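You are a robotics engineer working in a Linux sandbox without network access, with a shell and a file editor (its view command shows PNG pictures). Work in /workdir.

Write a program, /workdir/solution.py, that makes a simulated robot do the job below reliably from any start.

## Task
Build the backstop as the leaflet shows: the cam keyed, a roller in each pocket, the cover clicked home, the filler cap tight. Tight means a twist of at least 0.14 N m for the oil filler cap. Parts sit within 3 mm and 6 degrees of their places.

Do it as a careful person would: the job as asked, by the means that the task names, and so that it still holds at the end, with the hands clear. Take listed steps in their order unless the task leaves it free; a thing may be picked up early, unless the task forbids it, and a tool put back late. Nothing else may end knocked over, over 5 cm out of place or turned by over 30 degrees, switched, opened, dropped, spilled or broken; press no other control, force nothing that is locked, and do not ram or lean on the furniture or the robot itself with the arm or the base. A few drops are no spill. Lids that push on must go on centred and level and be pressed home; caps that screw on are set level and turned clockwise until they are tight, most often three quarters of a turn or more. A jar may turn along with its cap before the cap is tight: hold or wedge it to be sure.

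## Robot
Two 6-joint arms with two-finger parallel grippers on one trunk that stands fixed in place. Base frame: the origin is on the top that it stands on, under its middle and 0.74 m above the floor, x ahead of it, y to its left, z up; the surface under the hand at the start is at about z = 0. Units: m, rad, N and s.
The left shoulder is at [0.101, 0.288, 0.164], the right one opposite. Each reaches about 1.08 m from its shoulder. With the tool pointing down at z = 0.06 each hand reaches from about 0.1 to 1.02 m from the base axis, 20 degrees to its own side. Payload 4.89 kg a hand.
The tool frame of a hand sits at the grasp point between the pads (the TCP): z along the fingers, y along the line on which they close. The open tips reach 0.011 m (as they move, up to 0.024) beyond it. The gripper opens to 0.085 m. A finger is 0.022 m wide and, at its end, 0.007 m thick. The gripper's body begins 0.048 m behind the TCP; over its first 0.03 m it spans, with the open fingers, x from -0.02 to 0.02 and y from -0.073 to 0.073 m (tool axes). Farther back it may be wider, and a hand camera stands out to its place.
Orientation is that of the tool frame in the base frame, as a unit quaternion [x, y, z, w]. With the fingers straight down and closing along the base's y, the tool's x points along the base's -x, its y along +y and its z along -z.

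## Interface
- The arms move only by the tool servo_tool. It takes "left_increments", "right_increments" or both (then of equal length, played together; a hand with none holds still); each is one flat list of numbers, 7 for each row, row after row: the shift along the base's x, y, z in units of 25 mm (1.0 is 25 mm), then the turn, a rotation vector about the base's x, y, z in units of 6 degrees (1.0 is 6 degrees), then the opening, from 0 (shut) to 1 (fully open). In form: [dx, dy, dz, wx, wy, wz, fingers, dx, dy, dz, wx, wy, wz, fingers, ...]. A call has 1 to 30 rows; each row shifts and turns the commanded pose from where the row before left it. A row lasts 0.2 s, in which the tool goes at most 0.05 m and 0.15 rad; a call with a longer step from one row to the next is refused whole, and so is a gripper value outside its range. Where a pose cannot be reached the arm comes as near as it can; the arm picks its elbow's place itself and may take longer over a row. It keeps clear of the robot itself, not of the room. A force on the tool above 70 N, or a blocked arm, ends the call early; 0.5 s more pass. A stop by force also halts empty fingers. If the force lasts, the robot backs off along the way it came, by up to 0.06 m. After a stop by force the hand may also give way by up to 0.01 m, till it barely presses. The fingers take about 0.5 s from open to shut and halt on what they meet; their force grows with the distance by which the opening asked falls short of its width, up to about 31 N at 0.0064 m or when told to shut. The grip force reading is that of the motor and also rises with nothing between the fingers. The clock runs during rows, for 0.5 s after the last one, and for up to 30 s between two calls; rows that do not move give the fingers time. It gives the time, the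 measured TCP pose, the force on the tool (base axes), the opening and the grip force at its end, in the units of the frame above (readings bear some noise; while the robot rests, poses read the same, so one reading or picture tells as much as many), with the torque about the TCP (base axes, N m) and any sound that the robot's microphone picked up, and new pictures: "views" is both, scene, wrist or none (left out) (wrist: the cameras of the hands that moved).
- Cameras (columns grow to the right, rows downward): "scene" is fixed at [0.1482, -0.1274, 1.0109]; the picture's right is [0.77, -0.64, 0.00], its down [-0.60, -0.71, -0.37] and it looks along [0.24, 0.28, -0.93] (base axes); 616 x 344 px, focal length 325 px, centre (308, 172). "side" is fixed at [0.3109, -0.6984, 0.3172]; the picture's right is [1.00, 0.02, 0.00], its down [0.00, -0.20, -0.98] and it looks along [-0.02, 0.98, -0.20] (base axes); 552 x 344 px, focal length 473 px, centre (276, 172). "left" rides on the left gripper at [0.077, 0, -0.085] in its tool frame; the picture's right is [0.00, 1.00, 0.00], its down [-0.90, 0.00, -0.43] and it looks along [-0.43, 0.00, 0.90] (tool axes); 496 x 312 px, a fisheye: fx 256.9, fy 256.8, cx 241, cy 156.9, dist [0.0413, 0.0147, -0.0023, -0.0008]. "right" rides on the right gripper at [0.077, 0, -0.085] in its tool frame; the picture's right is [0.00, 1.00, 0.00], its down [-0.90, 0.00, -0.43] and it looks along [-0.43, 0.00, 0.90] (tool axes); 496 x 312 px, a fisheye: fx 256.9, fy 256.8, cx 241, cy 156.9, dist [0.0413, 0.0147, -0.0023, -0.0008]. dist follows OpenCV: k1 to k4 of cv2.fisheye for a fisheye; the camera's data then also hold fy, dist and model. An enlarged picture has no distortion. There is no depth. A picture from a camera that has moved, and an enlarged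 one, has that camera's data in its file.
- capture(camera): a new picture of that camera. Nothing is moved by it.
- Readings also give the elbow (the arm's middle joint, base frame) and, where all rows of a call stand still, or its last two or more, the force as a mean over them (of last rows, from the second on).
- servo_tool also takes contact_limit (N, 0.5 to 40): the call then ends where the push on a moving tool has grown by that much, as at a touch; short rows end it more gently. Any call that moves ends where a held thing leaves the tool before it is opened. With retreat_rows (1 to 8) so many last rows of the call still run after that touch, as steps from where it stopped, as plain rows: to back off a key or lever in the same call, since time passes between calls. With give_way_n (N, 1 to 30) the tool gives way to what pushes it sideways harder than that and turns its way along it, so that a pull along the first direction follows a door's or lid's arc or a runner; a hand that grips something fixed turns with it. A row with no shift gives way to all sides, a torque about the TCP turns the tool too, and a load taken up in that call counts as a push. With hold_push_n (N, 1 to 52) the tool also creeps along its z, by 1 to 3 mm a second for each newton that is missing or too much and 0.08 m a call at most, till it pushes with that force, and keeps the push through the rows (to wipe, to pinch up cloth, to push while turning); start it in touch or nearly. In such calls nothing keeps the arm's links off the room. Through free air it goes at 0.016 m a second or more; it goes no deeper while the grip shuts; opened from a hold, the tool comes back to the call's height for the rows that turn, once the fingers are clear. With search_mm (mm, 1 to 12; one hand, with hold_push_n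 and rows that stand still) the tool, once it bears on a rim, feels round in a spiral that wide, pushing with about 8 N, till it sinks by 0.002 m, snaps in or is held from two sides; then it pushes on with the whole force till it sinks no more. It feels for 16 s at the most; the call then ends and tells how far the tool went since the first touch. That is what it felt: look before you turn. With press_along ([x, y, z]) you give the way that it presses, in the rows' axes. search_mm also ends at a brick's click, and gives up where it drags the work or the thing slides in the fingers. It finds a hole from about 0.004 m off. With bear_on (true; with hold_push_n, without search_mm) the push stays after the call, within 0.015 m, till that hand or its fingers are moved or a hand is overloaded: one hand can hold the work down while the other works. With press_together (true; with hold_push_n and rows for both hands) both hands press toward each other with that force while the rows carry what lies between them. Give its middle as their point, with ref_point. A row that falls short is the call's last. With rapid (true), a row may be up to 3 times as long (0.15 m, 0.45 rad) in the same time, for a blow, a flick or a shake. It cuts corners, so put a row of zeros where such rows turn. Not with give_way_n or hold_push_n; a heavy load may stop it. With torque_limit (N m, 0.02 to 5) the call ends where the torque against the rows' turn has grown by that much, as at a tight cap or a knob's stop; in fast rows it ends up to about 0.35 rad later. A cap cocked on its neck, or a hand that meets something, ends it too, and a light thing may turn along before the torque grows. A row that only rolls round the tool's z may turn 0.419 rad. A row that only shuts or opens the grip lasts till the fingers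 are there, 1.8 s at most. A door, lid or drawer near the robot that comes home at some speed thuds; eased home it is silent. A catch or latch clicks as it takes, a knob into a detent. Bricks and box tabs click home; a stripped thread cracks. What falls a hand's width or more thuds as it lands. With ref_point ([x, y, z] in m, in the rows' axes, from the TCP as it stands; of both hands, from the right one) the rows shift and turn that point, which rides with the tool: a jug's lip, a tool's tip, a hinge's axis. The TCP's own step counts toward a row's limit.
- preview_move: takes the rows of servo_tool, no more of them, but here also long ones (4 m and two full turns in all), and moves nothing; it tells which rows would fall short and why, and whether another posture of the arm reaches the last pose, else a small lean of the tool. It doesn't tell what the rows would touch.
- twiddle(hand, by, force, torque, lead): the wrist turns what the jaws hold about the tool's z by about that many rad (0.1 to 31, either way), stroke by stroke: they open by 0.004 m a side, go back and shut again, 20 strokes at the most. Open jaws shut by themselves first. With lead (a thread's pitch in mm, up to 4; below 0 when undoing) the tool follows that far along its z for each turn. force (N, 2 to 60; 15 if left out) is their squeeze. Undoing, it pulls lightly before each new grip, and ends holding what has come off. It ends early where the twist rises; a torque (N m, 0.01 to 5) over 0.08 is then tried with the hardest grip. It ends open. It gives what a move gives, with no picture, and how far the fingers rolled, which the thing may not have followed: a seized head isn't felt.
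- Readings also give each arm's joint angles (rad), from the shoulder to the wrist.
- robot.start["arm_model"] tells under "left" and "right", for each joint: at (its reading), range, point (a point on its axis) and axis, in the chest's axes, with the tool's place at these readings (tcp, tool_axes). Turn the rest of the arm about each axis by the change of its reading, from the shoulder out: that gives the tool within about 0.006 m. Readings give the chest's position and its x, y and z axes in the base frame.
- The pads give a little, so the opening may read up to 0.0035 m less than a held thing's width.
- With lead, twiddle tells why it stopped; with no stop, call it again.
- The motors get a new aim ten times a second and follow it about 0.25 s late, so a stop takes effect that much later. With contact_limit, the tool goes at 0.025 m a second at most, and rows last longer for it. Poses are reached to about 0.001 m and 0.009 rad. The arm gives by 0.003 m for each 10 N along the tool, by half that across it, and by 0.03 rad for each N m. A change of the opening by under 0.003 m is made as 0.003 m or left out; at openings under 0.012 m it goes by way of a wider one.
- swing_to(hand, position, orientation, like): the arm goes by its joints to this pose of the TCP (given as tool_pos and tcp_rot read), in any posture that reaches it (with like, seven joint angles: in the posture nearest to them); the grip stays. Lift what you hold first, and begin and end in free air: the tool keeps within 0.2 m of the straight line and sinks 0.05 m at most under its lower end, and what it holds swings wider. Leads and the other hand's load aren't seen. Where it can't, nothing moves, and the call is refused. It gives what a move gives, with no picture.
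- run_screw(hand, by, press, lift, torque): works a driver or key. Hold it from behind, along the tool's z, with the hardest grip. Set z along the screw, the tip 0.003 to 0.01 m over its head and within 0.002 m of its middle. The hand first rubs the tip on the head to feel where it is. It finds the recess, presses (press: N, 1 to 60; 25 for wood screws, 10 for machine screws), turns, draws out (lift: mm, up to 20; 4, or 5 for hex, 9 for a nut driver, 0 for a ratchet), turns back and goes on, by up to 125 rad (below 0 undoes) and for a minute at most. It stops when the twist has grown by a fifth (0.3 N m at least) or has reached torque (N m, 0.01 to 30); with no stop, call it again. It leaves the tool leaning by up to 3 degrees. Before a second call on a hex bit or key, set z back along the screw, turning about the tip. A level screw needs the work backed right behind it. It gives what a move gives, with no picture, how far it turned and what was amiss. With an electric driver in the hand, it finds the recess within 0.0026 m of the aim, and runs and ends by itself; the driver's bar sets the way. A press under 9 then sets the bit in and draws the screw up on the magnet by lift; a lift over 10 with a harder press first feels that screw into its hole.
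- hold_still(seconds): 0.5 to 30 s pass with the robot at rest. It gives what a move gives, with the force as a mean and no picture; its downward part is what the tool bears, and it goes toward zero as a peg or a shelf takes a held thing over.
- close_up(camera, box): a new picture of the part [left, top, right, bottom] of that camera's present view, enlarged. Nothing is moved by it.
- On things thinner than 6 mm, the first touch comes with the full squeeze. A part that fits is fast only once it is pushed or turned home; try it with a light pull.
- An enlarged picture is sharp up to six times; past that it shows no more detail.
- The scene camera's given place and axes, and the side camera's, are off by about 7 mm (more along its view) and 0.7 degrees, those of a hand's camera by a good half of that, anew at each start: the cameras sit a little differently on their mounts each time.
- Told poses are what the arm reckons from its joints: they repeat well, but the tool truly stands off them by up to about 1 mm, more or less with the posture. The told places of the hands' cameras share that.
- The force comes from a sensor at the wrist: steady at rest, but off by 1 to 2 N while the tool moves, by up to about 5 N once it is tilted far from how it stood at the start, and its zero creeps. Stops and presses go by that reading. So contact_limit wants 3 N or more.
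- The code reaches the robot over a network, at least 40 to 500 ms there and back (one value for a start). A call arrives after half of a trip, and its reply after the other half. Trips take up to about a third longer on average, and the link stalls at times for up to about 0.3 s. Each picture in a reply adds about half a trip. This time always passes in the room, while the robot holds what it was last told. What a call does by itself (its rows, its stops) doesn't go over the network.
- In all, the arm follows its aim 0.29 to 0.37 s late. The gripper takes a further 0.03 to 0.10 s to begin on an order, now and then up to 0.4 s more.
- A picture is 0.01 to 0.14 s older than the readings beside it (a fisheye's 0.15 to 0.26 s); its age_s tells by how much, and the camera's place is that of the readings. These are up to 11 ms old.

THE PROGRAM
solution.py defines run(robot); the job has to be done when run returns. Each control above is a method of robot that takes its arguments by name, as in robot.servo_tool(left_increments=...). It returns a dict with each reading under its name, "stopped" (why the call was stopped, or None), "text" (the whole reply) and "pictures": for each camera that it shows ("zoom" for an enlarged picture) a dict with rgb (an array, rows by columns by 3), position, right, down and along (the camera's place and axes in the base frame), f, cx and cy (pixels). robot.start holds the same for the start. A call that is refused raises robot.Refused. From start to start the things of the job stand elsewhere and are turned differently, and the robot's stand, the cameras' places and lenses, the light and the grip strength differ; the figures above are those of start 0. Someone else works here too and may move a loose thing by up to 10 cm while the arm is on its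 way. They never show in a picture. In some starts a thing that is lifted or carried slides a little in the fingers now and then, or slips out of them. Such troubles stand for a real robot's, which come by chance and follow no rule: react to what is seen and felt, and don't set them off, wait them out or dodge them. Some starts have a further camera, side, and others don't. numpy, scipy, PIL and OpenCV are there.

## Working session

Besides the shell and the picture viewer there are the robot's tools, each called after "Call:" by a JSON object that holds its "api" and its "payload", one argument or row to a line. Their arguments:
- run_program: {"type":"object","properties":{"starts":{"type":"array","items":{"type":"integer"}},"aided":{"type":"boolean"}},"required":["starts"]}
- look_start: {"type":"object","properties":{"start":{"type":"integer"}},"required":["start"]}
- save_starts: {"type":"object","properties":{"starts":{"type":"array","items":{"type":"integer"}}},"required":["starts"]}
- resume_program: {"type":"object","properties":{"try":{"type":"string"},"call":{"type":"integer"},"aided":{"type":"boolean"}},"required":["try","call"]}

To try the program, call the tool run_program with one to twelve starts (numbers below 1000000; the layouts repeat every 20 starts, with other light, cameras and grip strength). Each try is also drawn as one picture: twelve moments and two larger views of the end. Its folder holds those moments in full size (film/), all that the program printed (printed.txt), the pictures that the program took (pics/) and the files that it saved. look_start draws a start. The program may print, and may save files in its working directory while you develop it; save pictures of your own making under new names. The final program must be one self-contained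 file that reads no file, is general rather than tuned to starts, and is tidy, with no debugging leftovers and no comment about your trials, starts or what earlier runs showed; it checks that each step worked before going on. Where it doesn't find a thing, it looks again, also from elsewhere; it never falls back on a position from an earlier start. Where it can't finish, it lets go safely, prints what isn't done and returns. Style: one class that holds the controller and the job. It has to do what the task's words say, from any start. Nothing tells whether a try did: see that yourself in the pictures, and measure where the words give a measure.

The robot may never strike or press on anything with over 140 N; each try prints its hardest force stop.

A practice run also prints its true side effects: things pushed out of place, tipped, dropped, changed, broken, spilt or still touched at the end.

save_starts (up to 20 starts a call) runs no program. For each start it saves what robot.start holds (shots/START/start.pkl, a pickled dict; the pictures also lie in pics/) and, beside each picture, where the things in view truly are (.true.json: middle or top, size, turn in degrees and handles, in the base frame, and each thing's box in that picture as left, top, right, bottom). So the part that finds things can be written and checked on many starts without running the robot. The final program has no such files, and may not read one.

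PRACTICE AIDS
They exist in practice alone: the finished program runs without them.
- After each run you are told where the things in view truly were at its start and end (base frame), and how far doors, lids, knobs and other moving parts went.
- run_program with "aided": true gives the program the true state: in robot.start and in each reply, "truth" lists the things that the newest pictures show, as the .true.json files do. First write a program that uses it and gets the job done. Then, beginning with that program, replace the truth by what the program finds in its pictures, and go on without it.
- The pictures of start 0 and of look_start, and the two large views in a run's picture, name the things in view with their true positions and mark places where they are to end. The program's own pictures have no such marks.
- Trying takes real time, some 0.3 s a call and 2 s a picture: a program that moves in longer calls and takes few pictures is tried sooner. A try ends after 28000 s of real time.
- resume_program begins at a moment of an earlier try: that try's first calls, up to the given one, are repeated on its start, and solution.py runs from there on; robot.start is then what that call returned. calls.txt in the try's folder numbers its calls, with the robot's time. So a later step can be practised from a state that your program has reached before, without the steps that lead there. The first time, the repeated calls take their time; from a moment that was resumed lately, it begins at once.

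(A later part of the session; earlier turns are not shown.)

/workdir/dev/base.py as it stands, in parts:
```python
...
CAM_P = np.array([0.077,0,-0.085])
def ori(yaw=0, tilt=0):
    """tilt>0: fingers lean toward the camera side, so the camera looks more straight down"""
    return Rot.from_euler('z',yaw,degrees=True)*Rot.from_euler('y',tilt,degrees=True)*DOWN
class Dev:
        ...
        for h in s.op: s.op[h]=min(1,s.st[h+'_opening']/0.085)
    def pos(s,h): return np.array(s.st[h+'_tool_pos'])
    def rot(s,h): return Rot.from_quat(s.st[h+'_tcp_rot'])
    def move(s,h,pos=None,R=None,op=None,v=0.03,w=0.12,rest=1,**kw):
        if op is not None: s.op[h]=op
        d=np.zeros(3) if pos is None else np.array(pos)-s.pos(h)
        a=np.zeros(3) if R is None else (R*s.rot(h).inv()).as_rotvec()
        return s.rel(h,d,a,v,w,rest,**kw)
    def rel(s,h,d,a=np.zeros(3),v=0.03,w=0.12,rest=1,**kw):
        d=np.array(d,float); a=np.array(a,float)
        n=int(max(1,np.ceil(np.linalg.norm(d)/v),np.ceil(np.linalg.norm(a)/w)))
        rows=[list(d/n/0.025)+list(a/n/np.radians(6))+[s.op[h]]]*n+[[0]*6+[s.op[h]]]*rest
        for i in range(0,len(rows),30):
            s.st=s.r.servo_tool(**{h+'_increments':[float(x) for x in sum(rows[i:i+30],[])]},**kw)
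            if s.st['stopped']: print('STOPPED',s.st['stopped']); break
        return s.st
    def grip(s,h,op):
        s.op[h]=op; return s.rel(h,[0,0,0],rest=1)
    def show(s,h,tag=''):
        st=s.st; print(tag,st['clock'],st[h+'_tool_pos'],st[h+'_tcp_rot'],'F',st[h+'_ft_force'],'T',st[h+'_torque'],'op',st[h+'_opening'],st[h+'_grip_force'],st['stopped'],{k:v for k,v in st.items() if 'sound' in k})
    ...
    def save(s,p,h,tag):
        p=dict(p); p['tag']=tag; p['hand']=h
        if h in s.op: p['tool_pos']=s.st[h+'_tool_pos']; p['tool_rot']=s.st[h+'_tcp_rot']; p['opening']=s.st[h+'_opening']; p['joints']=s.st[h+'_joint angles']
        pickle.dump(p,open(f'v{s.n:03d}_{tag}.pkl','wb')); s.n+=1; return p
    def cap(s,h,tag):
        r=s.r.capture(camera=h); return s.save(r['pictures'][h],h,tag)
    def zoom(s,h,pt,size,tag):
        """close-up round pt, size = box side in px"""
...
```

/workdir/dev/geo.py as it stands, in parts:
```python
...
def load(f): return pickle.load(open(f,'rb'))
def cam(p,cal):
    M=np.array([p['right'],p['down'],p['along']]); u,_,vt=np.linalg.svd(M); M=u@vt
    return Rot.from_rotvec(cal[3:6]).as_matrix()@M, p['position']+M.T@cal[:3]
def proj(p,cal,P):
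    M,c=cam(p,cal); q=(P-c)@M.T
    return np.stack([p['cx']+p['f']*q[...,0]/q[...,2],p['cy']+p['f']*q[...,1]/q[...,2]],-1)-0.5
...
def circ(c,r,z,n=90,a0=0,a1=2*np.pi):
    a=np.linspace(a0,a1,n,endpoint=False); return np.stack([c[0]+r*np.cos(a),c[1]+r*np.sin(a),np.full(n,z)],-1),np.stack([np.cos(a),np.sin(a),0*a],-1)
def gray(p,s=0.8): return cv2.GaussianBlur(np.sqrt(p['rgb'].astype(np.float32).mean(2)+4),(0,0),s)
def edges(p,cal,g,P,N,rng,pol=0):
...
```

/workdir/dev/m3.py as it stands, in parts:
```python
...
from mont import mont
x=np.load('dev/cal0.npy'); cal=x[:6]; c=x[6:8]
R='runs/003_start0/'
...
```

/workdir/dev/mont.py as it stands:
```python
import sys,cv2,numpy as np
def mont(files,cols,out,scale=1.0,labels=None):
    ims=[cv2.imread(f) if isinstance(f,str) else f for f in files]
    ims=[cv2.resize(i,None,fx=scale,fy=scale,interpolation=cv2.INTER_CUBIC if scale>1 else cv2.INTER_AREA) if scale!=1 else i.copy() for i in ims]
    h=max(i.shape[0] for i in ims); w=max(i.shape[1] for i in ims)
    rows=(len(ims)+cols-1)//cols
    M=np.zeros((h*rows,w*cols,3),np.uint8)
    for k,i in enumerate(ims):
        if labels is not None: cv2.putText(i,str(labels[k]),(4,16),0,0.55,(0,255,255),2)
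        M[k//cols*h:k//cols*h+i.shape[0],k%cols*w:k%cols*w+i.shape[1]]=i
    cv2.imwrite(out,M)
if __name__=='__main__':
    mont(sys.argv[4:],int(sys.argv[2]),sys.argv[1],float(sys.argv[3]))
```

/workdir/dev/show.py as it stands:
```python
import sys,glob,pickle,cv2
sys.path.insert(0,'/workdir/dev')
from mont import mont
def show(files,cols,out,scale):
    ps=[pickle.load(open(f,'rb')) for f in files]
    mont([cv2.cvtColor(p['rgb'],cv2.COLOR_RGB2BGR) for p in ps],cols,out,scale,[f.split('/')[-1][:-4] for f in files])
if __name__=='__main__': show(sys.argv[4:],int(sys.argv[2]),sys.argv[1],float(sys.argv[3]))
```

```bash
cd /workdir; cat > dev/e4.py <<'E'
def run(robot):
    d=Dev(robot); h='right'
    d.move('left',[0.45,0.5,0.33])
    c=d.pos(h).copy()
    def step(s,a=(0,0,0),**kw):
        nonlocal c
        d.rel(h,s,a,**kw); c=c+np.array(s)
    def pic(tag):
        r=robot.close_up(camera=h,box=[200,115,290,205]); p=r['pictures']['zoom']; p['cmd']=c.copy(); d.save(p,h,tag)
    step(np.array([0.40,0.095,0.10])-c); step([0,0,0]); pic('ref')
    rng=np.random.default_rng(0); c0=c.copy()
    for k in range(10):
        step(rng.normal(size=3)*0.004); step(c0-c,rest=2); pic('back')
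    for k in range(10):
        step([0,0,0.005]); step(c0-c+np.r_[rng.normal(size=2)*0.0005,0],rest=2); pic('off')
    for k in range(10):
        step(np.r_[rng.normal(size=2)*0.0003,-0.002],rest=2); pic('down')
E
cat dev/base.py dev/e4.py > solution.py
cat > dev/m4.py <<'E'
import sys; sys.path.insert(0,'dev')
from geo import *
x=np.load('dev/cal0.npy'); cal=x[:6]; np.set_printoptions(precision=2,suppress=True,linewidth=200)
out=[]
for f in sorted(glob.glob(sys.argv[1]+'/v*.pkl')):
    p=load(f); g=gray(p); y=np.zeros(3)
    def model(y): return [tuple((P+y,N))+(s,) for (P,N),s in [(circ(x[6:8],0.01135,0.0555,60,-2.4,2.4),-1),(circ(x[6:8],0.0402,0.044,200),-1),(circ(x[6:8],0.04215,0.0495,200),1)]]
    for rng in (8,4,2,2):
        obs=[edges(p,cal,g,P,N,rng,pol) for P,N,pol in model(y)]
        y=least_squares(lambda y:np.concatenate([(((proj(p,cal,P)-q)*n).sum(1))[ok] for (P,N,_),(q,n,ok,b) in zip(model(y),obs)]),y,loss='soft_l1',f_scale=0.5,x_scale=1e-3).x
    tool=cam(p,np.zeros(6)); tool=tool[1]+tool[0].T@np.array([0,0.0333,0.1096])
    true=tool-y
    out.append(np.r_[true-p['cmd'],true-p['tool_pos'],-y]*1000)
out=np.array(out); print('true-cmd | true-told tool | true-told cam'); 
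for a in (slice(1,11),slice(11,21),slice(21,31)): print(out[a].mean(0),'sd',out[a].std(0))
print(out[::3]-out.mean(0))
E
```

```text
(no output)
```

Call:
{"api": "run_program", "payload": {
  "starts": [0]
}}

```text
start 0: the program ran to its end; ended at 70 s after 84 calls; force stops 0; side effects: none; picture: runs/005_start0/film.png
truly, at the start (base frame, m): star cam middle [0.223, 0.116, 0.017], turned -158.0 degrees; black shaft key middle [0.43, 0.215, 0.022], turned -90.0 degrees; clutch roller middle [0.317, 0.142, 0.013], turned -21.0 degrees; clutch roller middle [0.364, -0.114, 0.013], turned -168.0 degrees; clutch roller middle [0.454, -0.109, 0.013], turned 81.0 degrees; clutch roller middle [0.238, -0.015, 0.013], turned -175.0 degrees; clutch roller middle [0.27, -0.01, 0.013], turned 18.0 degrees; backstop cover middle [0.346, 0.44, 0.014], turned -85.0 degrees; oil filler cap middle [0.32, 0.204, 0.012], turned 171.0 degrees; backstop leaflet middle [0.622, 0.038, 0.133], turned -80.0 degrees; wire brush middle [0.66, 0.495, 0.02], turned -110.0 degrees; masking tape middle [0.64, -0.305, 0.013], turned -90.0 degrees
truly, at the end (base frame, m): star cam middle [0.223, 0.116, 0.017], turned -158.0 degrees; black shaft key middle [0.43, 0.215, 0.022], turned -90.0 degrees; clutch roller middle [0.317, 0.142, 0.013], turned -21.0 degrees; clutch roller middle [0.364, -0.114, 0.013], turned -168.0 degrees; clutch roller middle [0.454, -0.109, 0.013], turned 81.0 degrees; clutch roller middle [0.238, -0.015, 0.013], turned -175.0 degrees; clutch roller middle [0.27, -0.01, 0.013], turned 18.0 degrees; backstop cover middle [0.346, 0.44, 0.014], turned -85.0 degrees; oil filler cap middle [0.32, 0.204, 0.012], turned 171.0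 degrees; backstop leaflet middle [0.622, 0.038, 0.133], turned -80.0 degrees; wire brush middle [0.66, 0.495, 0.02], turned -110.0 degrees
```

```bash
cd /workdir; python3 dev/m4.py runs/005_start0
```

```text
true-cmd | true-told tool | true-told cam
[-0.38 -1.08 -0.56 -0.31 -0.67 -0.24  0.12  0.13 -0.07] sd [0.18 0.27 0.24 0.15 0.1  0.14 0.11 0.11 0.06]
[-0.26 -1.12 -0.3  -0.32 -0.65 -0.2   0.2  -0.06 -0.14] sd [0.21 0.21 0.3  0.13 0.14 0.1  0.08 0.1  0.08]
[-0.42 -0.94 -0.76 -0.26 -0.73 -0.22  0.13  0.04 -0.18] sd [0.26 0.31 0.08 0.07 0.07 0.1  0.09 0.1  0.1 ]
[[ 0.24 -0.08 -0.13  0.09 -0.05 -0.05 -0.07 -0.01  0.05]
 [-0.36 -0.42  0.05  0.28  0.01  0.13 -0.06  0.02  0.15]
 [-0.14 -0.32 -0.44 -0.2   0.02 -0.17 -0.15  0.26  0.04]
 [-0.17  0.26 -0.02 -0.02 -0.1  -0.14  0.11  0.11 -0.04]
 [-0.02 -0.41  0.56  0.05 -0.    0.14 -0.02 -0.1   0.04]
 [ 0.16 -0.13 -0.02  0.09  0.06  0.06  0.03 -0.07 -0.15]
 [ 0.18  0.29  0.34 -0.15  0.17 -0.09  0.12 -0.23  0.04]
 [-0.17  0.55 -0.05 -0.12 -0.02  0.23 -0.07 -0.11 -0.07]
 [ 0.17  0.05 -0.25  0.06 -0.09 -0.08 -0.19  0.04 -0.27]
 [-0.48 -0.01 -0.25  0.05 -0.15 -0.07 -0.01  0.04 -0.07]
 [ 0.01  0.51 -0.27  0.   -0.08  0.    0.06  0.16 -0.08]]
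```

```bash
cd /workdir; cat > dev/base2.py <<'E'
class Dev2(Dev):
    """tracks the commanded pose"""
    def __init__(s,robot):
        super().__init__(robot); s.aim={h:s.pos(h) for h in s.op}; s.R={h:s.rot(h) for h in s.op}
    def to(s,h,pos=None,R=None,op=None,sync=0.5,**kw):
        if op is not None: s.op[h]=op
        pos=s.aim[h] if pos is None else np.array(pos,float); R=s.R[h] if R is None else R
        s.rel(h,pos-s.aim[h],(R*s.R[h].inv()).as_rotvec(),**kw)
        s.aim[h]=pos.copy(); s.R[h]=R
        if s.st['stopped']: s.aim[h]=s.pos(h); s.R[h]=s.rot(h)
        else: s.aim[h]+=sync*(s.pos(h)-pos)
        return s.st
    def fine(s,h,pos,R=None,tol=0.0003):
        pos=np.array(pos,float)
        for k in range(8):
            s.to(h,pos+[0,0,0.003],R,rest=0,sync=0.3); s.to(h,pos,R,rest=2,sync=0.4)
            if np.linalg.norm((s.pos(h)-pos)[:2])<tol: break
        s.show(h,f'fine{k}')
    def txt(s):
        print('   TXT',[l for l in s.st['text'].split('\n') if not l.startswith(('left_','right_','chest','clock'))])
    def look(s,h,pt,dist,yaw=0,lean=0):
        R=ori(yaw,25.4-lean); along=R.apply([-0.429,0,0.903])
        s.to(h,np.array(pt)-along*dist-R.apply(CAM_P),R,rest=3)
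E
cat > dev/e5.py <<'E'
def run(robot):
    d=Dev2(robot); h='right'; H=np.array([0.38924,0.09482,0])
    d.to('left',[0.45,0.5,0.33])
    d.to(h,[0.30,0.03,0.12],ori()); d.to(h,[0.29,0.04,0.035])
    for w in (0,0.012,0.03,0.052):
        d.grip(h,w/0.085); d.to(h,[0.29,0.04,0.010],v=0.001,contact_limit=4,sync=0); d.show(h,f'touch {w}')
        if w==0:
            d.txt()
            for k in range(3): d.rel(h,[0,0,-0.002],rest=2); d.show(h,'press')
            d.rel(h,[0,0,0.006])
        d.to(h,[0.29,0.04,0.035],sync=1); d.show(h,'up')
    cam=np.array([0.2223,0.1152,0]); a=112.0-180
    d.to(h,[0.29,0.04,0.1],op=0.65); d.to(h,cam+[0,0,0.1],ori(a)); d.fine(h,cam+[0,0,0.043]); d.zoom(h,cam+[0,0,0.025],200,'campre')
    d.grip(h,0); d.show(h,'grip'); d.zoom(h,cam+[0,0,0.025],200,'camgrip')
    d.to(h,cam+[0,0,0.12]); d.show(h,'lift'); d.zoom(h,cam+[0,0,0.102],200,'camlift')
    d.to(h,H+[0,0,0.12],ori(0)); d.fine(h,H+[0,0,0.102]); d.zoom(h,H+[0,0,0.075],220,'camover')
    for k in range(22):
        d.to(h,d.aim[h]-[0,0,0.002],rest=2,sync=0); d.show(h,'in')
        if d.st[h+'_ft_force'][2]>12: break
    d.zoom(h,H+[0,0,0.045],220,'camin'); d.txt()
    d.grip(h,0.55); d.to(h,H+[0,0,0.13],sync=1)
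    d.look(h,H+[0,0,0.04],0.17); d.zoom(h,H+[0,0,0.04],160,'camdone'); d.zoom(h,H+[0,0,0.05],80,'camdone')
E
cat dev/base.py dev/base2.py dev/e5.py > solution.py
```

```text
(no output)
```

Call:
{"api": "run_program", "payload": {
  "starts": [0],
  "aided": true
}}

```text
start 0: the program ran to its end; ended at 104 s after 78 calls; force stops 0; side effects: none; picture: runs/006_start0/film.png
truly, at the start (base frame, m): star cam middle [0.223, 0.116, 0.017], turned -158.0 degrees; black shaft key middle [0.43, 0.215, 0.022], turned -90.0 degrees; clutch roller middle [0.317, 0.142, 0.013], turned -21.0 degrees; clutch roller middle [0.364, -0.114, 0.013], turned -168.0 degrees; clutch roller middle [0.454, -0.109, 0.013], turned 81.0 degrees; clutch roller middle [0.238, -0.015, 0.013], turned -175.0 degrees; clutch roller middle [0.27, -0.01, 0.013], turned 18.0 degrees; backstop cover middle [0.346, 0.44, 0.014], turned -85.0 degrees; oil filler cap middle [0.32, 0.204, 0.012], turned 171.0 degrees; backstop leaflet middle [0.622, 0.038, 0.133], turned -80.0 degrees; wire brush middle [0.66, 0.495, 0.02], turned -110.0 degrees; masking tape middle [0.64, -0.305, 0.013], turned -90.0 degrees
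truly, at the end (base frame, m): star cam middle [0.389, 0.095, 0.035], turned -90.0 degrees; black shaft key middle [0.43, 0.215, 0.022], turned -90.0 degrees; clutch roller middle [0.317, 0.142, 0.013], turned -21.0 degrees; clutch roller middle [0.364, -0.114, 0.013], turned -168.0 degrees; clutch roller middle [0.454, -0.109, 0.013], turned 81.0 degrees; clutch roller middle [0.238, -0.015, 0.013], turned -175.0 degrees; clutch roller middle [0.27, -0.01, 0.013], turned 18.0 degrees; backstop cover middle [0.346, 0.44, 0.014], turned -85.0 degrees; oil filler cap middle [0.32, 0.204, 0.012], turned 171.0 degrees; backstop leaflet middle [0.622, 0.038, 0.133], turned -80.0 degrees; wire brush middle [0.66, 0.495, 0.02], turned -110.0 degrees
001, 1.0, -0.001, 0.0] F [0.3, -0.4, -3.1] T [0.11, 0.02, 0.01] op 0.0395 30.8 None {}
in 74.8 [0.3892, 0.0947, 0.0935] [-0.001, 1.0, -0.001, 0.0] F [0.3, -0.2, -3.1] T [0.05, 0.05, 0.01] op 0.0395 30.4 None {}
in 76.0 [0.3893, 0.0948, 0.0926] [-0.001, 1.0, -0.001, 0.0] F [0.2, -0.1, -3.0] T [0.05, 0.03, 0.01] op 0.0395 31.0 None {}
in 77.3 [0.3891, 0.0949, 0.0901] [-0.001, 1.0, -0.001, 0.0] F [0.0, -0.3, -3.5] T [0.08, 0.01, 0.01] op 0.0395 30.4 None {}
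in 78.6 [0.3893, 0.0949, 0.0884] [-0.001, 1.0, -0.001, 0.0] F [0.5, -0.1, -3.5] T [0.03, 0.05, 0.01] op 0.0395 30.7 None {}
in 79.9 [0.3893, 0.0948, 0.086] [-0.001, 1.0, -0.001, 0.0] F [-0.2, 0.4, -3.4] T [-0.05, -0.04, 0.01] op 0.0395 30.9 None {}
in 81.2 [0.3891, 0.0948, 0.0838] [-0.001, 1.0, -0.001, 0.0] F [0.6, 0.0, -3.2] T [-0.01, 0.07, 0.01] op 0.0395 31.1 None {}
in 82.4 [0.3892, 0.0947, 0.0819] [-0.001, 1.0, -0.001, 0.0] F [0.1, 0.1, -3.5] T [0.0, 0.02, 0.01] op 0.0395 31.1 None {}
in 83.7 [0.3892, 0.0949, 0.0795] [-0.001, 1.0, -0.001, 0.0] F [0.5, 0.1, -3.3] T [0.02, 0.07, 0.01] op 0.0395 30.4 None {}
in 85.0 [0.3892, 0.0947, 0.0774] [-0.001, 1.0, -0.001, 0.0] F [0.1, 0.3, -3.0] T [-0.04, 0.02, 0.0] op 0.0395 30.7 None {}
in 86.3 [0.3893, 0.0949, 0.0763] [-0.001, 1.0, -0.001, 0.0] F [0.0, 0.3, -3.6] T [-0.03, 0.01, 0.01] op 0.0395 30.8 None {}
in 87.5 [0.3891, 0.0948, 0.0744] [-0.001, 1.0, -0.001, 0.0] F [0.5, 0.3, -2.9] T [-0.05, 0.07, 0.02] op 0.0395 30.6 None {}
in 88.8 [0.3891, 0.0949, 0.0722] [-0.001, 1.0, -0.001, 0.0] F [0.0, -0.3, -3.1] T [0.06, 0.01, 0.01] op 0.0395 31.4 None {}
in 90.1 [0.3892, 0.0948, 0.07] [-0.001, 1.0, -0.001, 0.0] F [0.2, -0.6, -3.6] T [0.09, 0.03, 0.02] op 0.0395 31.0 None {}
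in 91.3 [0.3893, 0.0947, 0.0677] [-0.001, 1.0, -0.001, 0.0] F [0.2, -0.1, -2.7] T [0.04, 0.03, 0.01] op 0.0395 30.2 None {}
in 92.7 [0.3892, 0.0948, 0.0657] [-0.001, 1.0, -0.001, 0.0] F [0.0, -0.3, -2.8] T [0.08, 0.01, 0.01] op 0.0395 30.8 None {}
in 94.0 [0.3892, 0.0948, 0.0637] [-0.001, 1.0, -0.001, 0.0] F [0.5, 0.3, -2.9] T [-0.01, 0.07, 0.0] op 0.0395 31.2 None {}
in 95.3 [0.389, 0.0946, 0.0623] [-0.001, 1.0, -0.001, 0.0] F [0.0, 0.0, -3.8] T [0.02, -0.01, 0.0] op 0.0395 31.2 None {}
in 96.5 [0.3891, 0.0949, 0.061] [-0.001, 1.0, 0.0, 0.0] F [0.0, -0.7, -0.9] T [0.09, 0.03, 0.0] op 0.0395 31.2 None {}
in 97.8 [0.3893, 0.095, 0.061] [-0.002, 1.0, 0.0, 0.0] F [0.1, 0.3, 2.4] T [-0.04, -0.02, 0.05] op 0.0395 30.9 None {}
   TXT ["right joints allow a turn about the tool's z of: [2.269, -3.84]"]
```

```bash
cd /workdir; R=$(ls -d runs/*|tail -1); head -18 $R/printed.txt; python3 dev/show.py dev/a.png 4 0.9 $R/v*.pkl
```

```text
STOPPED stopped in row 14 (right hand): the force on the tool changed by as much as was asked; the commanded pose now lies on the row's line, as far along as the tool got
touch 0 11.4 [0.2902, 0.0405, 0.024] [0.0, 1.0, 0.0, 0.0] F [0.5, 0.2, 0.6] T [-0.01, 0.06, 0.01] op 0.0 25.6 stopped in row 14 (right hand): the force on the tool changed by as much as was asked; the commanded pose now lies on the row's line, as far along as the tool got {}
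   TXT ["right joints allow a turn about the tool's z of: [2.094, -3.84]", "stopped in row 14 (right hand): the force on the tool changed by as much as was asked; the commanded pose now lies on the row's line, as far along as the tool got"]
press 12.7 [0.2902, 0.0405, 0.024] [0.0, 1.0, 0.0, 0.0] F [-0.5, -1.0, 5.4] T [-0.05, 0.1, 0.0] op 0.0 25.0 None {}
press 14.0 [0.2902, 0.0405, 0.024] [0.0, 1.0, 0.0, 0.0] F [-1.6, -2.2, 10.8] T [-0.1, 0.11, 0.0] op 0.0 24.6 None {}
press 15.4 [0.2902, 0.0405, 0.024] [0.0, 1.0, 0.0, 0.0] F [-2.7, -3.6, 16.2] T [-0.1, 0.12, 0.0] op 0.0 24.9 None {}
up 17.5 [0.2893, 0.0395, 0.0345] [0.0, 1.0, 0.0, 0.0] F [0.1, -0.9, -0.3] T [0.12, 0.01, 0.0] op 0.0 24.7 None {}
STOPPED stopped in row 13 (right hand): the force on the tool changed by as much as was asked; the commanded pose now lies on the row's line, as far along as the tool got
touch 0.012 22.0 [0.2898, 0.0395, 0.0241] [0.0, 1.0, 0.0, 0.0] F [0.5, 0.2, 1.0] T [-0.03, 0.07, 0.0] op 0.012 0.1 stopped in row 13 (right hand): the force on the tool changed by as much as was asked; the commanded pose now lies on the row's line, as far along as the tool got {}
up 23.1 [0.2902, 0.0403, 0.0347] [0.0, 1.0, 0.0, 0.0] F [0.0, -1.1, -0.8] T [0.15, 0.0, 0.0] op 0.012 0.1 None {}
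STOPPED stopped in row 14 (right hand): the force on the tool changed by as much as was asked; the commanded pose now lies on the row's line, as far along as the tool got
touch 0.03 27.7 [0.2899, 0.04, 0.0234] [0.0, 1.0, 0.0, 0.0] F [0.6, -0.2, 1.0] T [0.03, 0.08, 0.02] op 0.03 0.1 stopped in row 14 (right hand): the force on the tool changed by as much as was asked; the commanded pose now lies on the row's line, as far along as the tool got {}
up 28.8 [0.2896, 0.0396, 0.035] [0.0, 1.0, 0.0, 0.0] F [-0.1, -0.7, -0.4] T [0.1, -0.02, -0.01] op 0.03 0.1 None {}
STOPPED stopped in row 17 (right hand): the force on the tool changed by as much as was asked; the commanded pose now lies on the row's line, as far along as the tool got
touch 0.052 34.1 [0.2899, 0.04, 0.0203] [0.0, 1.0, 0.0, 0.0] F [0.1, -0.1, 0.9] T [0.0, 0.0, 0.01] op 0.0521 0.2 stopped in row 17 (right hand): the force on the tool changed by as much as was asked; the commanded pose now lies on the row's line, as far along as the tool got {}
up 35.2 [0.2901, 0.0402, 0.0354] [0.0, 1.0, 0.0, 0.0] F [-0.3, 0.2, -0.5] T [-0.03, -0.05, -0.01] op 0.0521 0.0 None {}
fine7 57.1 [0.222, 0.1159, 0.0426] [0.559, 0.829, 0.0, 0.002] F [0.0, -0.8, -0.6] T [0.11, -0.01, 0.0] op 0.0549 0.1 None {}
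grip 58.5 [0.2219, 0.1154, 0.0428] [0.559, 0.829, 0.0, -0.001] F [-0.8, -0.7, 0.2] T [0.05, -0.16, 0.03] op 0.0395 31.2 None {}
```

View /workdir/dev/a.png

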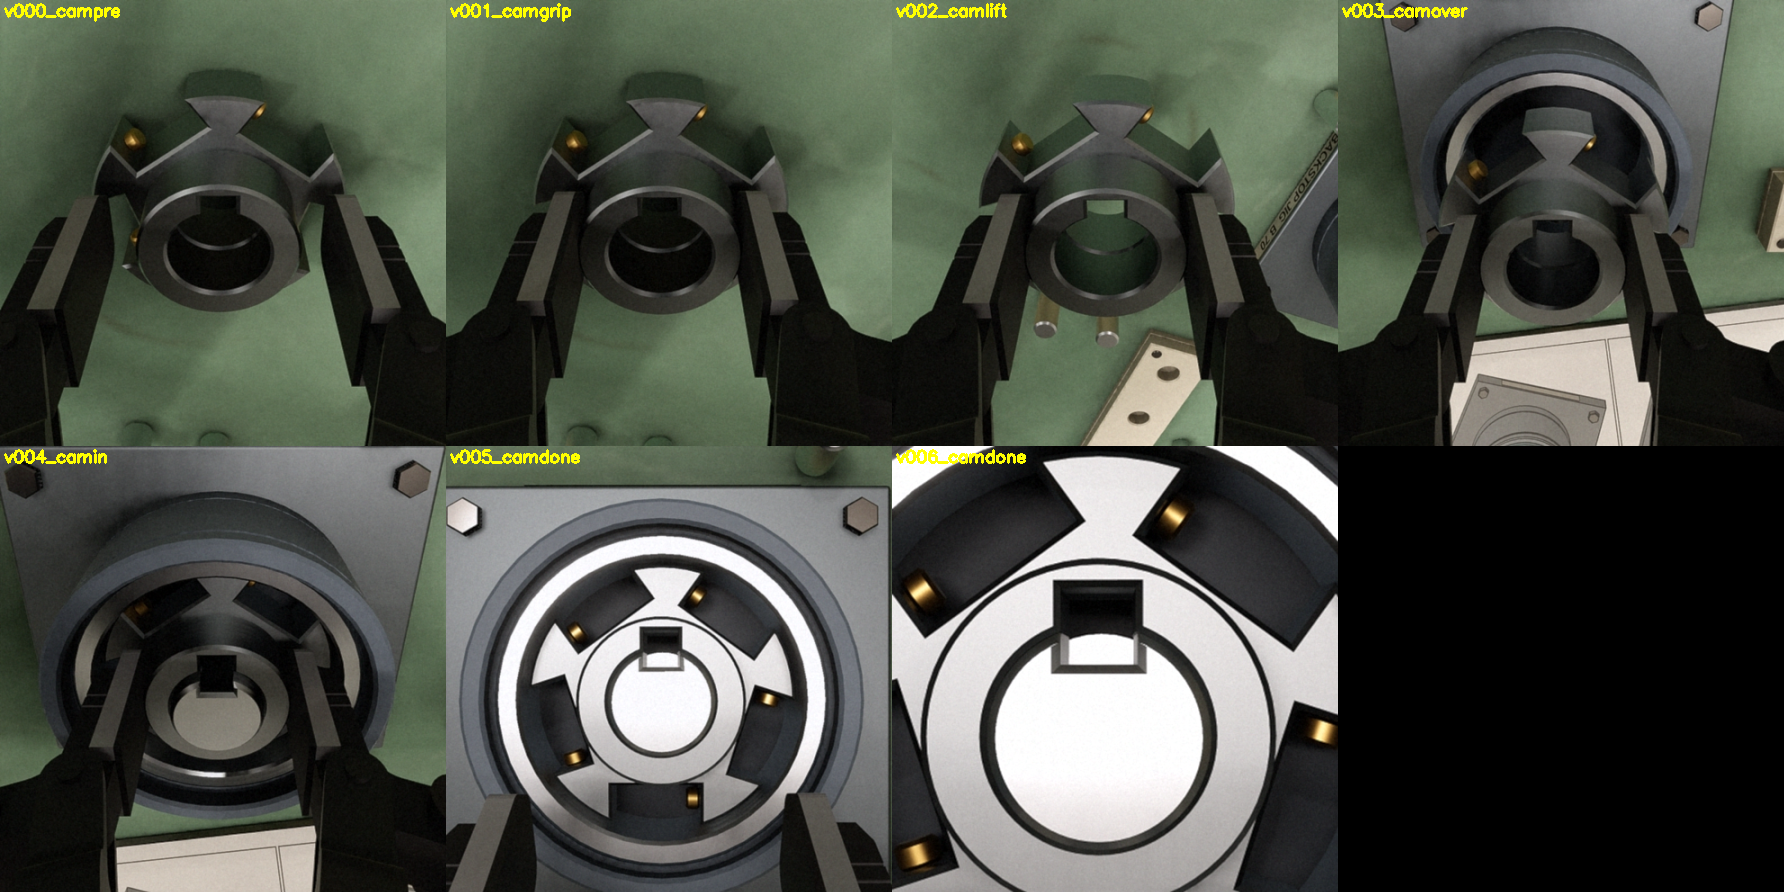

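```bash
cd /workdir; tail -4 runs/006_start0/calls.txt; cat > dev/e6.py <<'E'
def run(robot):
    d=Dev2(robot); h='right'; H=np.array([0.38924,0.09482,0]); d.st=robot.hold_still(seconds=0.5)
    key=np.array([0.4297,0.2149,0])
    d.to(h,key+[0,0,0.12],ori(0),op=0.25); d.fine(h,key+[0,0,0.055],tol=0.0005); d.zoom(h,key+[0,0,0.03],90,'keypre')
    d.grip(h,0); d.show(h,'grip'); d.zoom(h,key+[0,0,0.03],90,'keygrip'); off=key-d.pos(h); off[2]=0; off[1]=0
    d.to(h,key+[0,0,0.125]); d.zoom(h,key+[0,0,0.09],90,'keylift')
    K=H+[-0.0122,0,0]-off
    d.to(h,K+[0,0,0.125]); d.fine(h,K+[0,0,0.110]); d.zoom(h,K+[0,0,0.07],90,'keyover')
    for k in range(14):
        d.to(h,d.aim[h]-[0,0,0.002],rest=2,sync=0)
        if k<5 or k>10: d.show(h,'in')
        if d.st[h+'_ft_force'][2]>8: break
    d.zoom(h,K+[0,0,0.055],90,'keyin'); d.grip(h,0.17); d.txt(); d.zoom(h,K+[0,0,0.055],90,'keyfree')
    d.to(h,K+[0,0,0.10],sync=1); d.grip(h,0); d.to(h,K+[-0.01,0,0.10])
    d.to(h,K+[-0.01,0,0.07],v=0.002,contact_limit=12,sync=0); d.show(h,'push'); d.txt()
    d.to(h,K+[0,0,0.12],sync=1,op=1)
    d.look(h,H+[0,0,0.04],0.17); d.zoom(h,H+[0,0,0.05],80,'keydone')
    rs=[[0.317,0.142],[0.364,-0.114],[0.454,-0.109],[0.238,-0.015],[0.27,-0.01]]
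    # pocket normal: 76.0 deg when the keyway is at 112
    for k,r in enumerate(rs):
        r=np.array(r+[0])+[-0.0003,0,0]; a=np.radians(180-36+72*k); n=np.array([np.cos(a),np.sin(a),0]); t=np.array([n[1],-n[0],0])
        P=H+n*0.02855+t*0.0015; yaw=(np.degrees(a)-180+90)%180-90; out=n*0.003
        y0=[45,0,0,0,0][k]
        d.to(h,r+[0,0,0.11],ori(y0),op=0.3); d.to(h,r+[0,0,0.042],rest=2); 
        d.grip(h,0); d.show(h,'rgrip'); 
        if k<2: d.zoom(h,r+[0,0,0.015],80,'rgrip')
        off=d.rot(h).inv().apply(r-d.pos(h)); off[1:]=0
        d.to(h,r+[0,0,0.11]); R=ori(yaw); T=P-R.apply(off)
        d.to(h,T+[0,0,0.11],R); d.fine(h,T+[0,0,0.089]); d.zoom(h,P+[0,0,0.05],80,'rover')
        d.to(h,T+[0,0,0.0770],v=0.002,contact_limit=4,sync=0); d.show(h,'rin')
        d.grip(h,0.2); d.txt(); d.to(h,T+[0,0,0.11],sync=1)
    d.grip(h,1); d.look(h,H+[0,0,0.04],0.17); d.zoom(h,H+[0,0,0.04],140,'rdone'); d.st=robot.hold_still(seconds=0.5)
E
cat dev/base.py dev/base2.py dev/e6.py > solution.py
```

```text
75 101.1 s servo_tool
76 103.3 s servo_tool
77 103.3 s close_up
78 103.5 s close_up
```

Call:
{"api": "resume_program", "payload": {
  "try": "006_start0",
  "call": 76,
  "aided": true
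}}

```text
start 0: the program ran to its end; ended at 293 s after 150 calls; force stops 0; side effects: none; picture: runs/007_start0/film.png
truly, at the start (base frame, m): star cam middle [0.223, 0.116, 0.017], turned -158.0 degrees; black shaft key middle [0.43, 0.215, 0.022], turned -90.0 degrees; clutch roller middle [0.317, 0.142, 0.013], turned -21.0 degrees; clutch roller middle [0.364, -0.114, 0.013], turned -168.0 degrees; clutch roller middle [0.454, -0.109, 0.013], turned 81.0 degrees; clutch roller middle [0.238, -0.015, 0.013], turned -175.0 degrees; clutch roller middle [0.27, -0.01, 0.013], turned 18.0 degrees; backstop cover middle [0.346, 0.44, 0.014], turned -85.0 degrees; oil filler cap middle [0.32, 0.204, 0.012], turned 171.0 degrees; backstop leaflet middle [0.622, 0.038, 0.133], turned -80.0 degrees; wire brush middle [0.66, 0.495, 0.02], turned -110.0 degrees; masking tape middle [0.64, -0.305, 0.013], turned -90.0 degrees
truly, at the end (base frame, m): star cam middle [0.389, 0.095, 0.035], turned -90.0 degrees; black shaft key middle [0.378, 0.095, 0.042], turned -90.0 degrees; clutch roller middle [0.367, 0.113, 0.031], turned -99.0 degrees; clutch roller middle [0.365, 0.079, 0.031], turned -133.0 degrees; clutch roller middle [0.397, 0.067, 0.031], turned 7.0 degrees; clutch roller middle [0.419, 0.093, 0.031], turned -169.0 degrees; clutch roller middle [0.4, 0.122, 0.031], turned 83.0 degrees; backstop cover middle [0.346, 0.44, 0.014], turned -85.0 degrees; oil filler cap middle [0.32, 0.204, 0.012], turned 171.0 degrees; backstop leaflet middle [0.622, 0.038, 0.133], turned -80.0 degrees; wire brush middle [0.66, 0.495, 0.02], turned -110.0 degrees
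rn about the tool's z of: [2.094, -3.84]", "stopped in row 12 (right hand): the force on the tool changed by as much as was asked; the commanded pose now lies on the row's line, as far along as the tool got"]
rgrip 159.4 [0.3164, 0.1418, 0.0417] [-0.382, 0.924, 0.0, -0.001] F [0.6, -0.2, 0.8] T [0.06, 0.07, 0.0] op 0.012 30.6 None {}
fine2 170.9 [0.3667, 0.1131, 0.089] [0.306, 0.952, 0.003, -0.003] F [0.5, -0.2, -0.1] T [0.02, 0.06, -0.01] op 0.012 31.0 None {}
rin 173.3 [0.3667, 0.1129, 0.0764] [0.306, 0.952, 0.003, -0.003] F [0.0, 0.5, -0.3] T [-0.1, -0.02, 0.0] op 0.012 30.3 None {}
   TXT ["right joints allow a turn about the tool's z of: [1.571, -4.363]"]
rgrip 181.3 [0.3632, -0.114, 0.042] [-0.002, 1.0, 0.001, -0.001] F [0.4, -0.4, 0.1] T [0.05, 0.05, 0.0] op 0.0115 31.0 None {}
fine3 193.8 [0.3648, 0.0791, 0.0888] [-0.309, 0.951, 0.001, -0.001] F [0.0, 0.2, -0.4] T [-0.04, -0.01, -0.01] op 0.0115 30.4 None {}
rin 196.0 [0.3651, 0.079, 0.0766] [-0.309, 0.951, 0.001, -0.001] F [0.8, 0.2, -0.2] T [-0.01, 0.06, 0.0] op 0.0115 31.0 None {}
   TXT ["right joints allow a turn about the tool's z of: [2.793, -3.142]"]
rgrip 203.9 [0.4534, -0.1089, 0.0417] [-0.001, 1.0, 0.001, -0.001] F [0.9, -0.6, -0.1] T [0.03, 0.11, 0.0] op 0.012 30.8 None {}
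fine7 225.7 [0.3965, 0.0672, 0.0891] [0.587, 0.81, 0.003, 0.0] F [0.5, -0.1, -0.3] T [0.0, 0.06, -0.01] op 0.0115 30.6 None {}
rin 228.1 [0.3961, 0.0676, 0.0768] [0.587, 0.81, 0.003, 0.0] F [-0.3, 0.3, 0.2] T [0.03, -0.01, 0.0] op 0.0115 31.0 None {}
   TXT ["right joints allow a turn about the tool's z of: [1.047, -5.061]"]
rgrip 236.7 [0.2376, -0.0155, 0.0421] [0.0, 1.0, 0.001, -0.001] F [0.3, -0.8, 0.2] T [0.14, 0.0, -0.02] op 0.012 30.7 None {}
fine7 258.0 [0.4179, 0.0931, 0.0896] [0.0, 1.0, 0.0, -0.002] F [0.2, -0.5, -1.0] T [0.06, 0.02, 0.01] op 0.012 31.1 None {}
rin 260.4 [0.4175, 0.0931, 0.0772] [0.0, 1.0, 0.0, -0.002] F [0.3, -0.7, -0.2] T [0.09, 0.0, -0.01] op 0.012 30.9 None {}
   TXT ["right joints allow a turn about the tool's z of: [2.269, -3.665]"]
rgrip 268.1 [0.2696, -0.0103, 0.0426] [0.0, 1.0, 0.0, -0.002] F [-0.1, -0.1, 0.4] T [-0.02, -0.03, 0.0] op 0.012 31.2 None {}
fine3 281.4 [0.3992, 0.1214, 0.0895] [-0.588, 0.809, -0.001, -0.001] F [0.4, -0.4, -1.3] T [0.06, 0.04, 0.0] op 0.012 30.8 None {}
rin 283.8 [0.3994, 0.1217, 0.0776] [-0.588, 0.809, -0.001, -0.001] F [0.6, -0.4, -0.6] T [0.06, 0.07, 0.0] op 0.012 30.8 None {}
   TXT ["right joints allow a turn about the tool's z of: [3.491, -2.443]"]
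```

```bash
cd /workdir; R=$(ls -d runs/*|tail -1); echo $R; head -14 $R/printed.txt | cut -c1-200; python3 dev/show.py dev/a.png 5 0.75 $R/v*.pkl
```

```text
runs/007_start0
fine3 115.3 [0.43, 0.2148, 0.0553] [0.003, 1.0, 0.0, -0.001] F [0.3, -0.6, 0.0] T [0.07, 0.03, 0.0] op 0.0213 0.1 None {}
grip 116.7 [0.43, 0.2148, 0.0554] [0.003, 1.0, 0.0, -0.001] F [0.0, -0.7, 0.0] T [0.1, 0.01, 0.0] op 0.0081 31.1 None {}
fine1 124.5 [0.3774, 0.0946, 0.11] [0.003, 1.0, 0.0, -0.001] F [0.3, -0.5, 0.0] T [0.06, 0.04, 0.01] op 0.0081 30.6 None {}
in 125.9 [0.3773, 0.0948, 0.1078] [0.003, 1.0, 0.0, -0.001] F [-0.2, -0.2, -0.1] T [0.02, -0.03, 0.01] op 0.0081 30.5 None {}
in 127.2 [0.3774, 0.0947, 0.1058] [0.003, 1.0, 0.0, -0.001] F [0.0, 0.5, 0.5] T [-0.07, 0.01, 0.0] op 0.0081 31.2 None {}
in 128.5 [0.3774, 0.0947, 0.1036] [0.003, 1.0, 0.0, -0.001] F [0.1, 0.3, 0.0] T [-0.05, 0.01, 0.0] op 0.0081 31.0 None {}
in 129.8 [0.3772, 0.0947, 0.1014] [0.003, 1.0, 0.0, -0.001] F [0.7, 0.1, 0.5] T [-0.02, 0.1, 0.01] op 0.0081 30.8 None {}
in 131.1 [0.3774, 0.0949, 0.1005] [0.003, 1.0, 0.0, -0.001] F [0.8, -0.2, 0.9] T [0.03, 0.12, 0.01] op 0.0081 31.2 None {}
in 140.0 [0.3774, 0.0947, 0.0861] [0.003, 1.0, 0.0, -0.001] F [0.3, -0.6, 0.0] T [0.07, 0.04, 0.0] op 0.0081 30.3 None {}
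in 141.2 [0.3775, 0.0949, 0.0838] [0.003, 1.0, 0.0, -0.001] F [0.0, -0.3, 0.3] T [0.03, -0.01, 0.01] op 0.0081 30.2 None {}
in 142.5 [0.3772, 0.0949, 0.0817] [0.003, 1.0, 0.0, -0.001] F [0.3, -0.1, 0.0] T [0.0, 0.03, 0.01] op 0.0081 30.7 None {}
   TXT ["right joints allow a turn about the tool's z of: [2.269, -3.84]"]
STOPPED stopped in row 12 (right hand): the force on the tool changed by as much as was asked; the commanded pose now lies on the row's line, as far along as the tool got
push 150.5 [0.3677, 0.0947, 0.0837] [0.003, 1.0, 0.0, 0.002] F [0.3, 0.3, 0.9] T [-0.02, -0.03, 0.0] op 0.0 25.3 stopped in row 12 (right hand): the force on the tool changed by as much as was asked; 
```

View /workdir/dev/a.png

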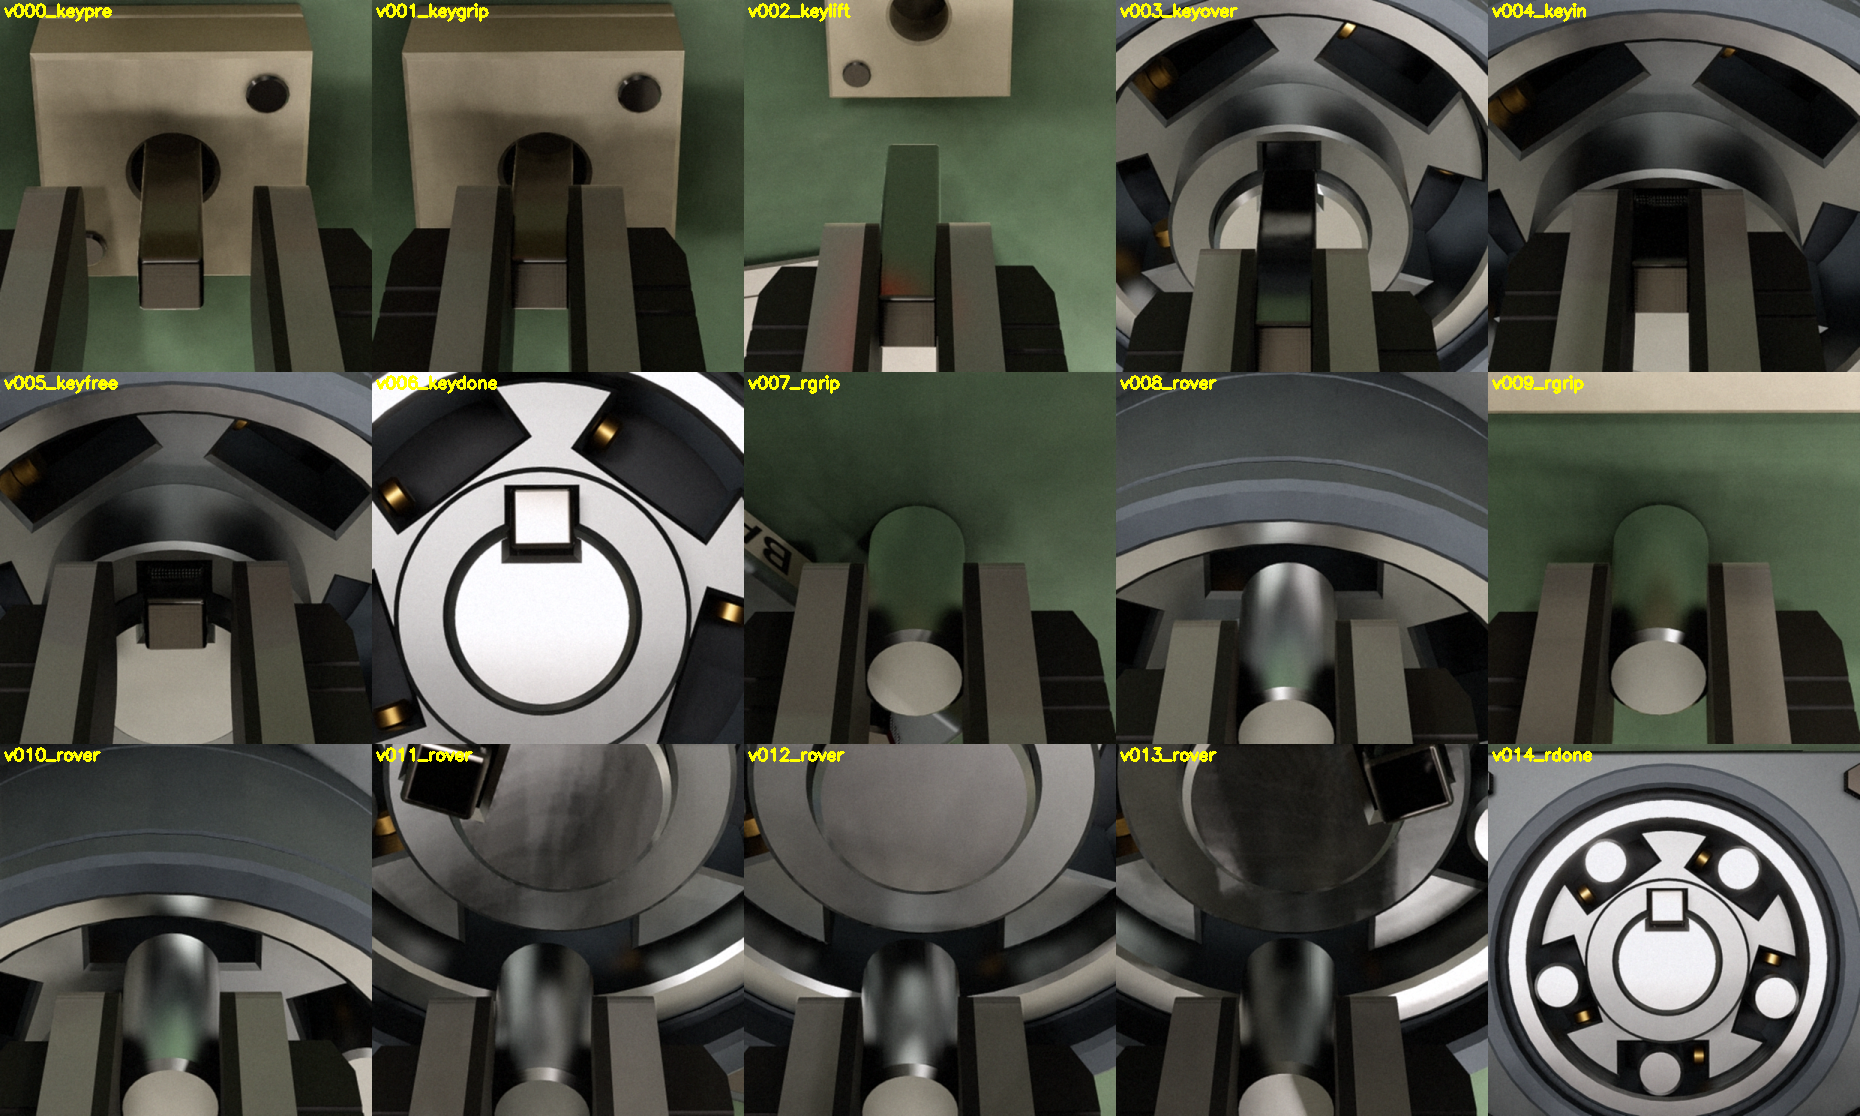

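```bash
cd /workdir; tail -2 runs/007_start0/calls.txt; cat > dev/e7.py <<'E'
def run(robot):
    d=Dev2(robot); h='right'; H=np.array([0.38924,0.09482,0]); d.st=robot.hold_still(seconds=0.5)
    d.to(h,[0.40,0.0,0.26],ori(0,-15),rest=3); d.cap(h,'leaf')
    for pt in ([0.665,-0.12,0.19],[0.55,0.19,0.07],[0.65,-0.01,0.19]): d.zoom(h,pt,84,'leaf')
    d.to(h,[0.40,-0.4,0.3],ori())
    h='left'; H=np.array([0.3895,0.095,0]); c=np.array([0.346,0.44,0])
    d.to(h,c+[0,0,0.1],ori(),op=0.85); d.to(h,c+[0,0,0.033],rest=2); d.grip(h,0); d.show(h,'grip'); d.zoom(h,c+[0,0,0.02],220,'cover')
    d.to(h,c+[0,0,0.11]); d.to(h,H+[0,0,0.11]); d.fine(h,H+[0,0,0.092],tol=0.0004); d.zoom(h,H+[0,0,0.07],240,'coverover')
    for k in range(14):
        d.to(h,d.aim[h]-[0,0,0.002],rest=2,sync=0); d.show(h,'in')
        if 'click' in d.st['text'] or 'sound' in d.st['text']: d.txt()
        if d.st[h+'_ft_force'][2]>40: break
    d.zoom(h,H+[0,0,0.06],240,'coverin')
    d.to(h,d.pos(h),sync=0); d.grip(h,0.8); d.to(h,H+[0,0,0.13],sync=1)
    c=np.array([0.32,0.204,0])
    d.to(h,c+[0,0,0.13],op=0.55); d.to(h,c+[0,0,0.034],rest=2); d.grip(h,0); d.show(h,'grip'); d.zoom(h,c+[0,0,0.02],120,'cap')
    d.to(h,c+[0,0,0.13]); d.to(h,H+[0,0,0.13]); d.fine(h,H+[0,0,0.112],tol=0.0004); d.zoom(h,H+[0,0,0.085],140,'capover')
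    for k in range(10):
        d.to(h,d.aim[h]-[0,0,0.002],rest=2,sync=0); d.show(h,'in')
        if d.st[h+'_ft_force'][2]>5: break
    d.zoom(h,H+[0,0,0.08],140,'capin'); d.st=robot.hold_still(seconds=0.5); print(robot.start.get('truth'))
E
cat dev/base.py dev/base2.py dev/e7.py > solution.py
```

```text
225 291.5 s close_up
226 292.6 s hold_still
```

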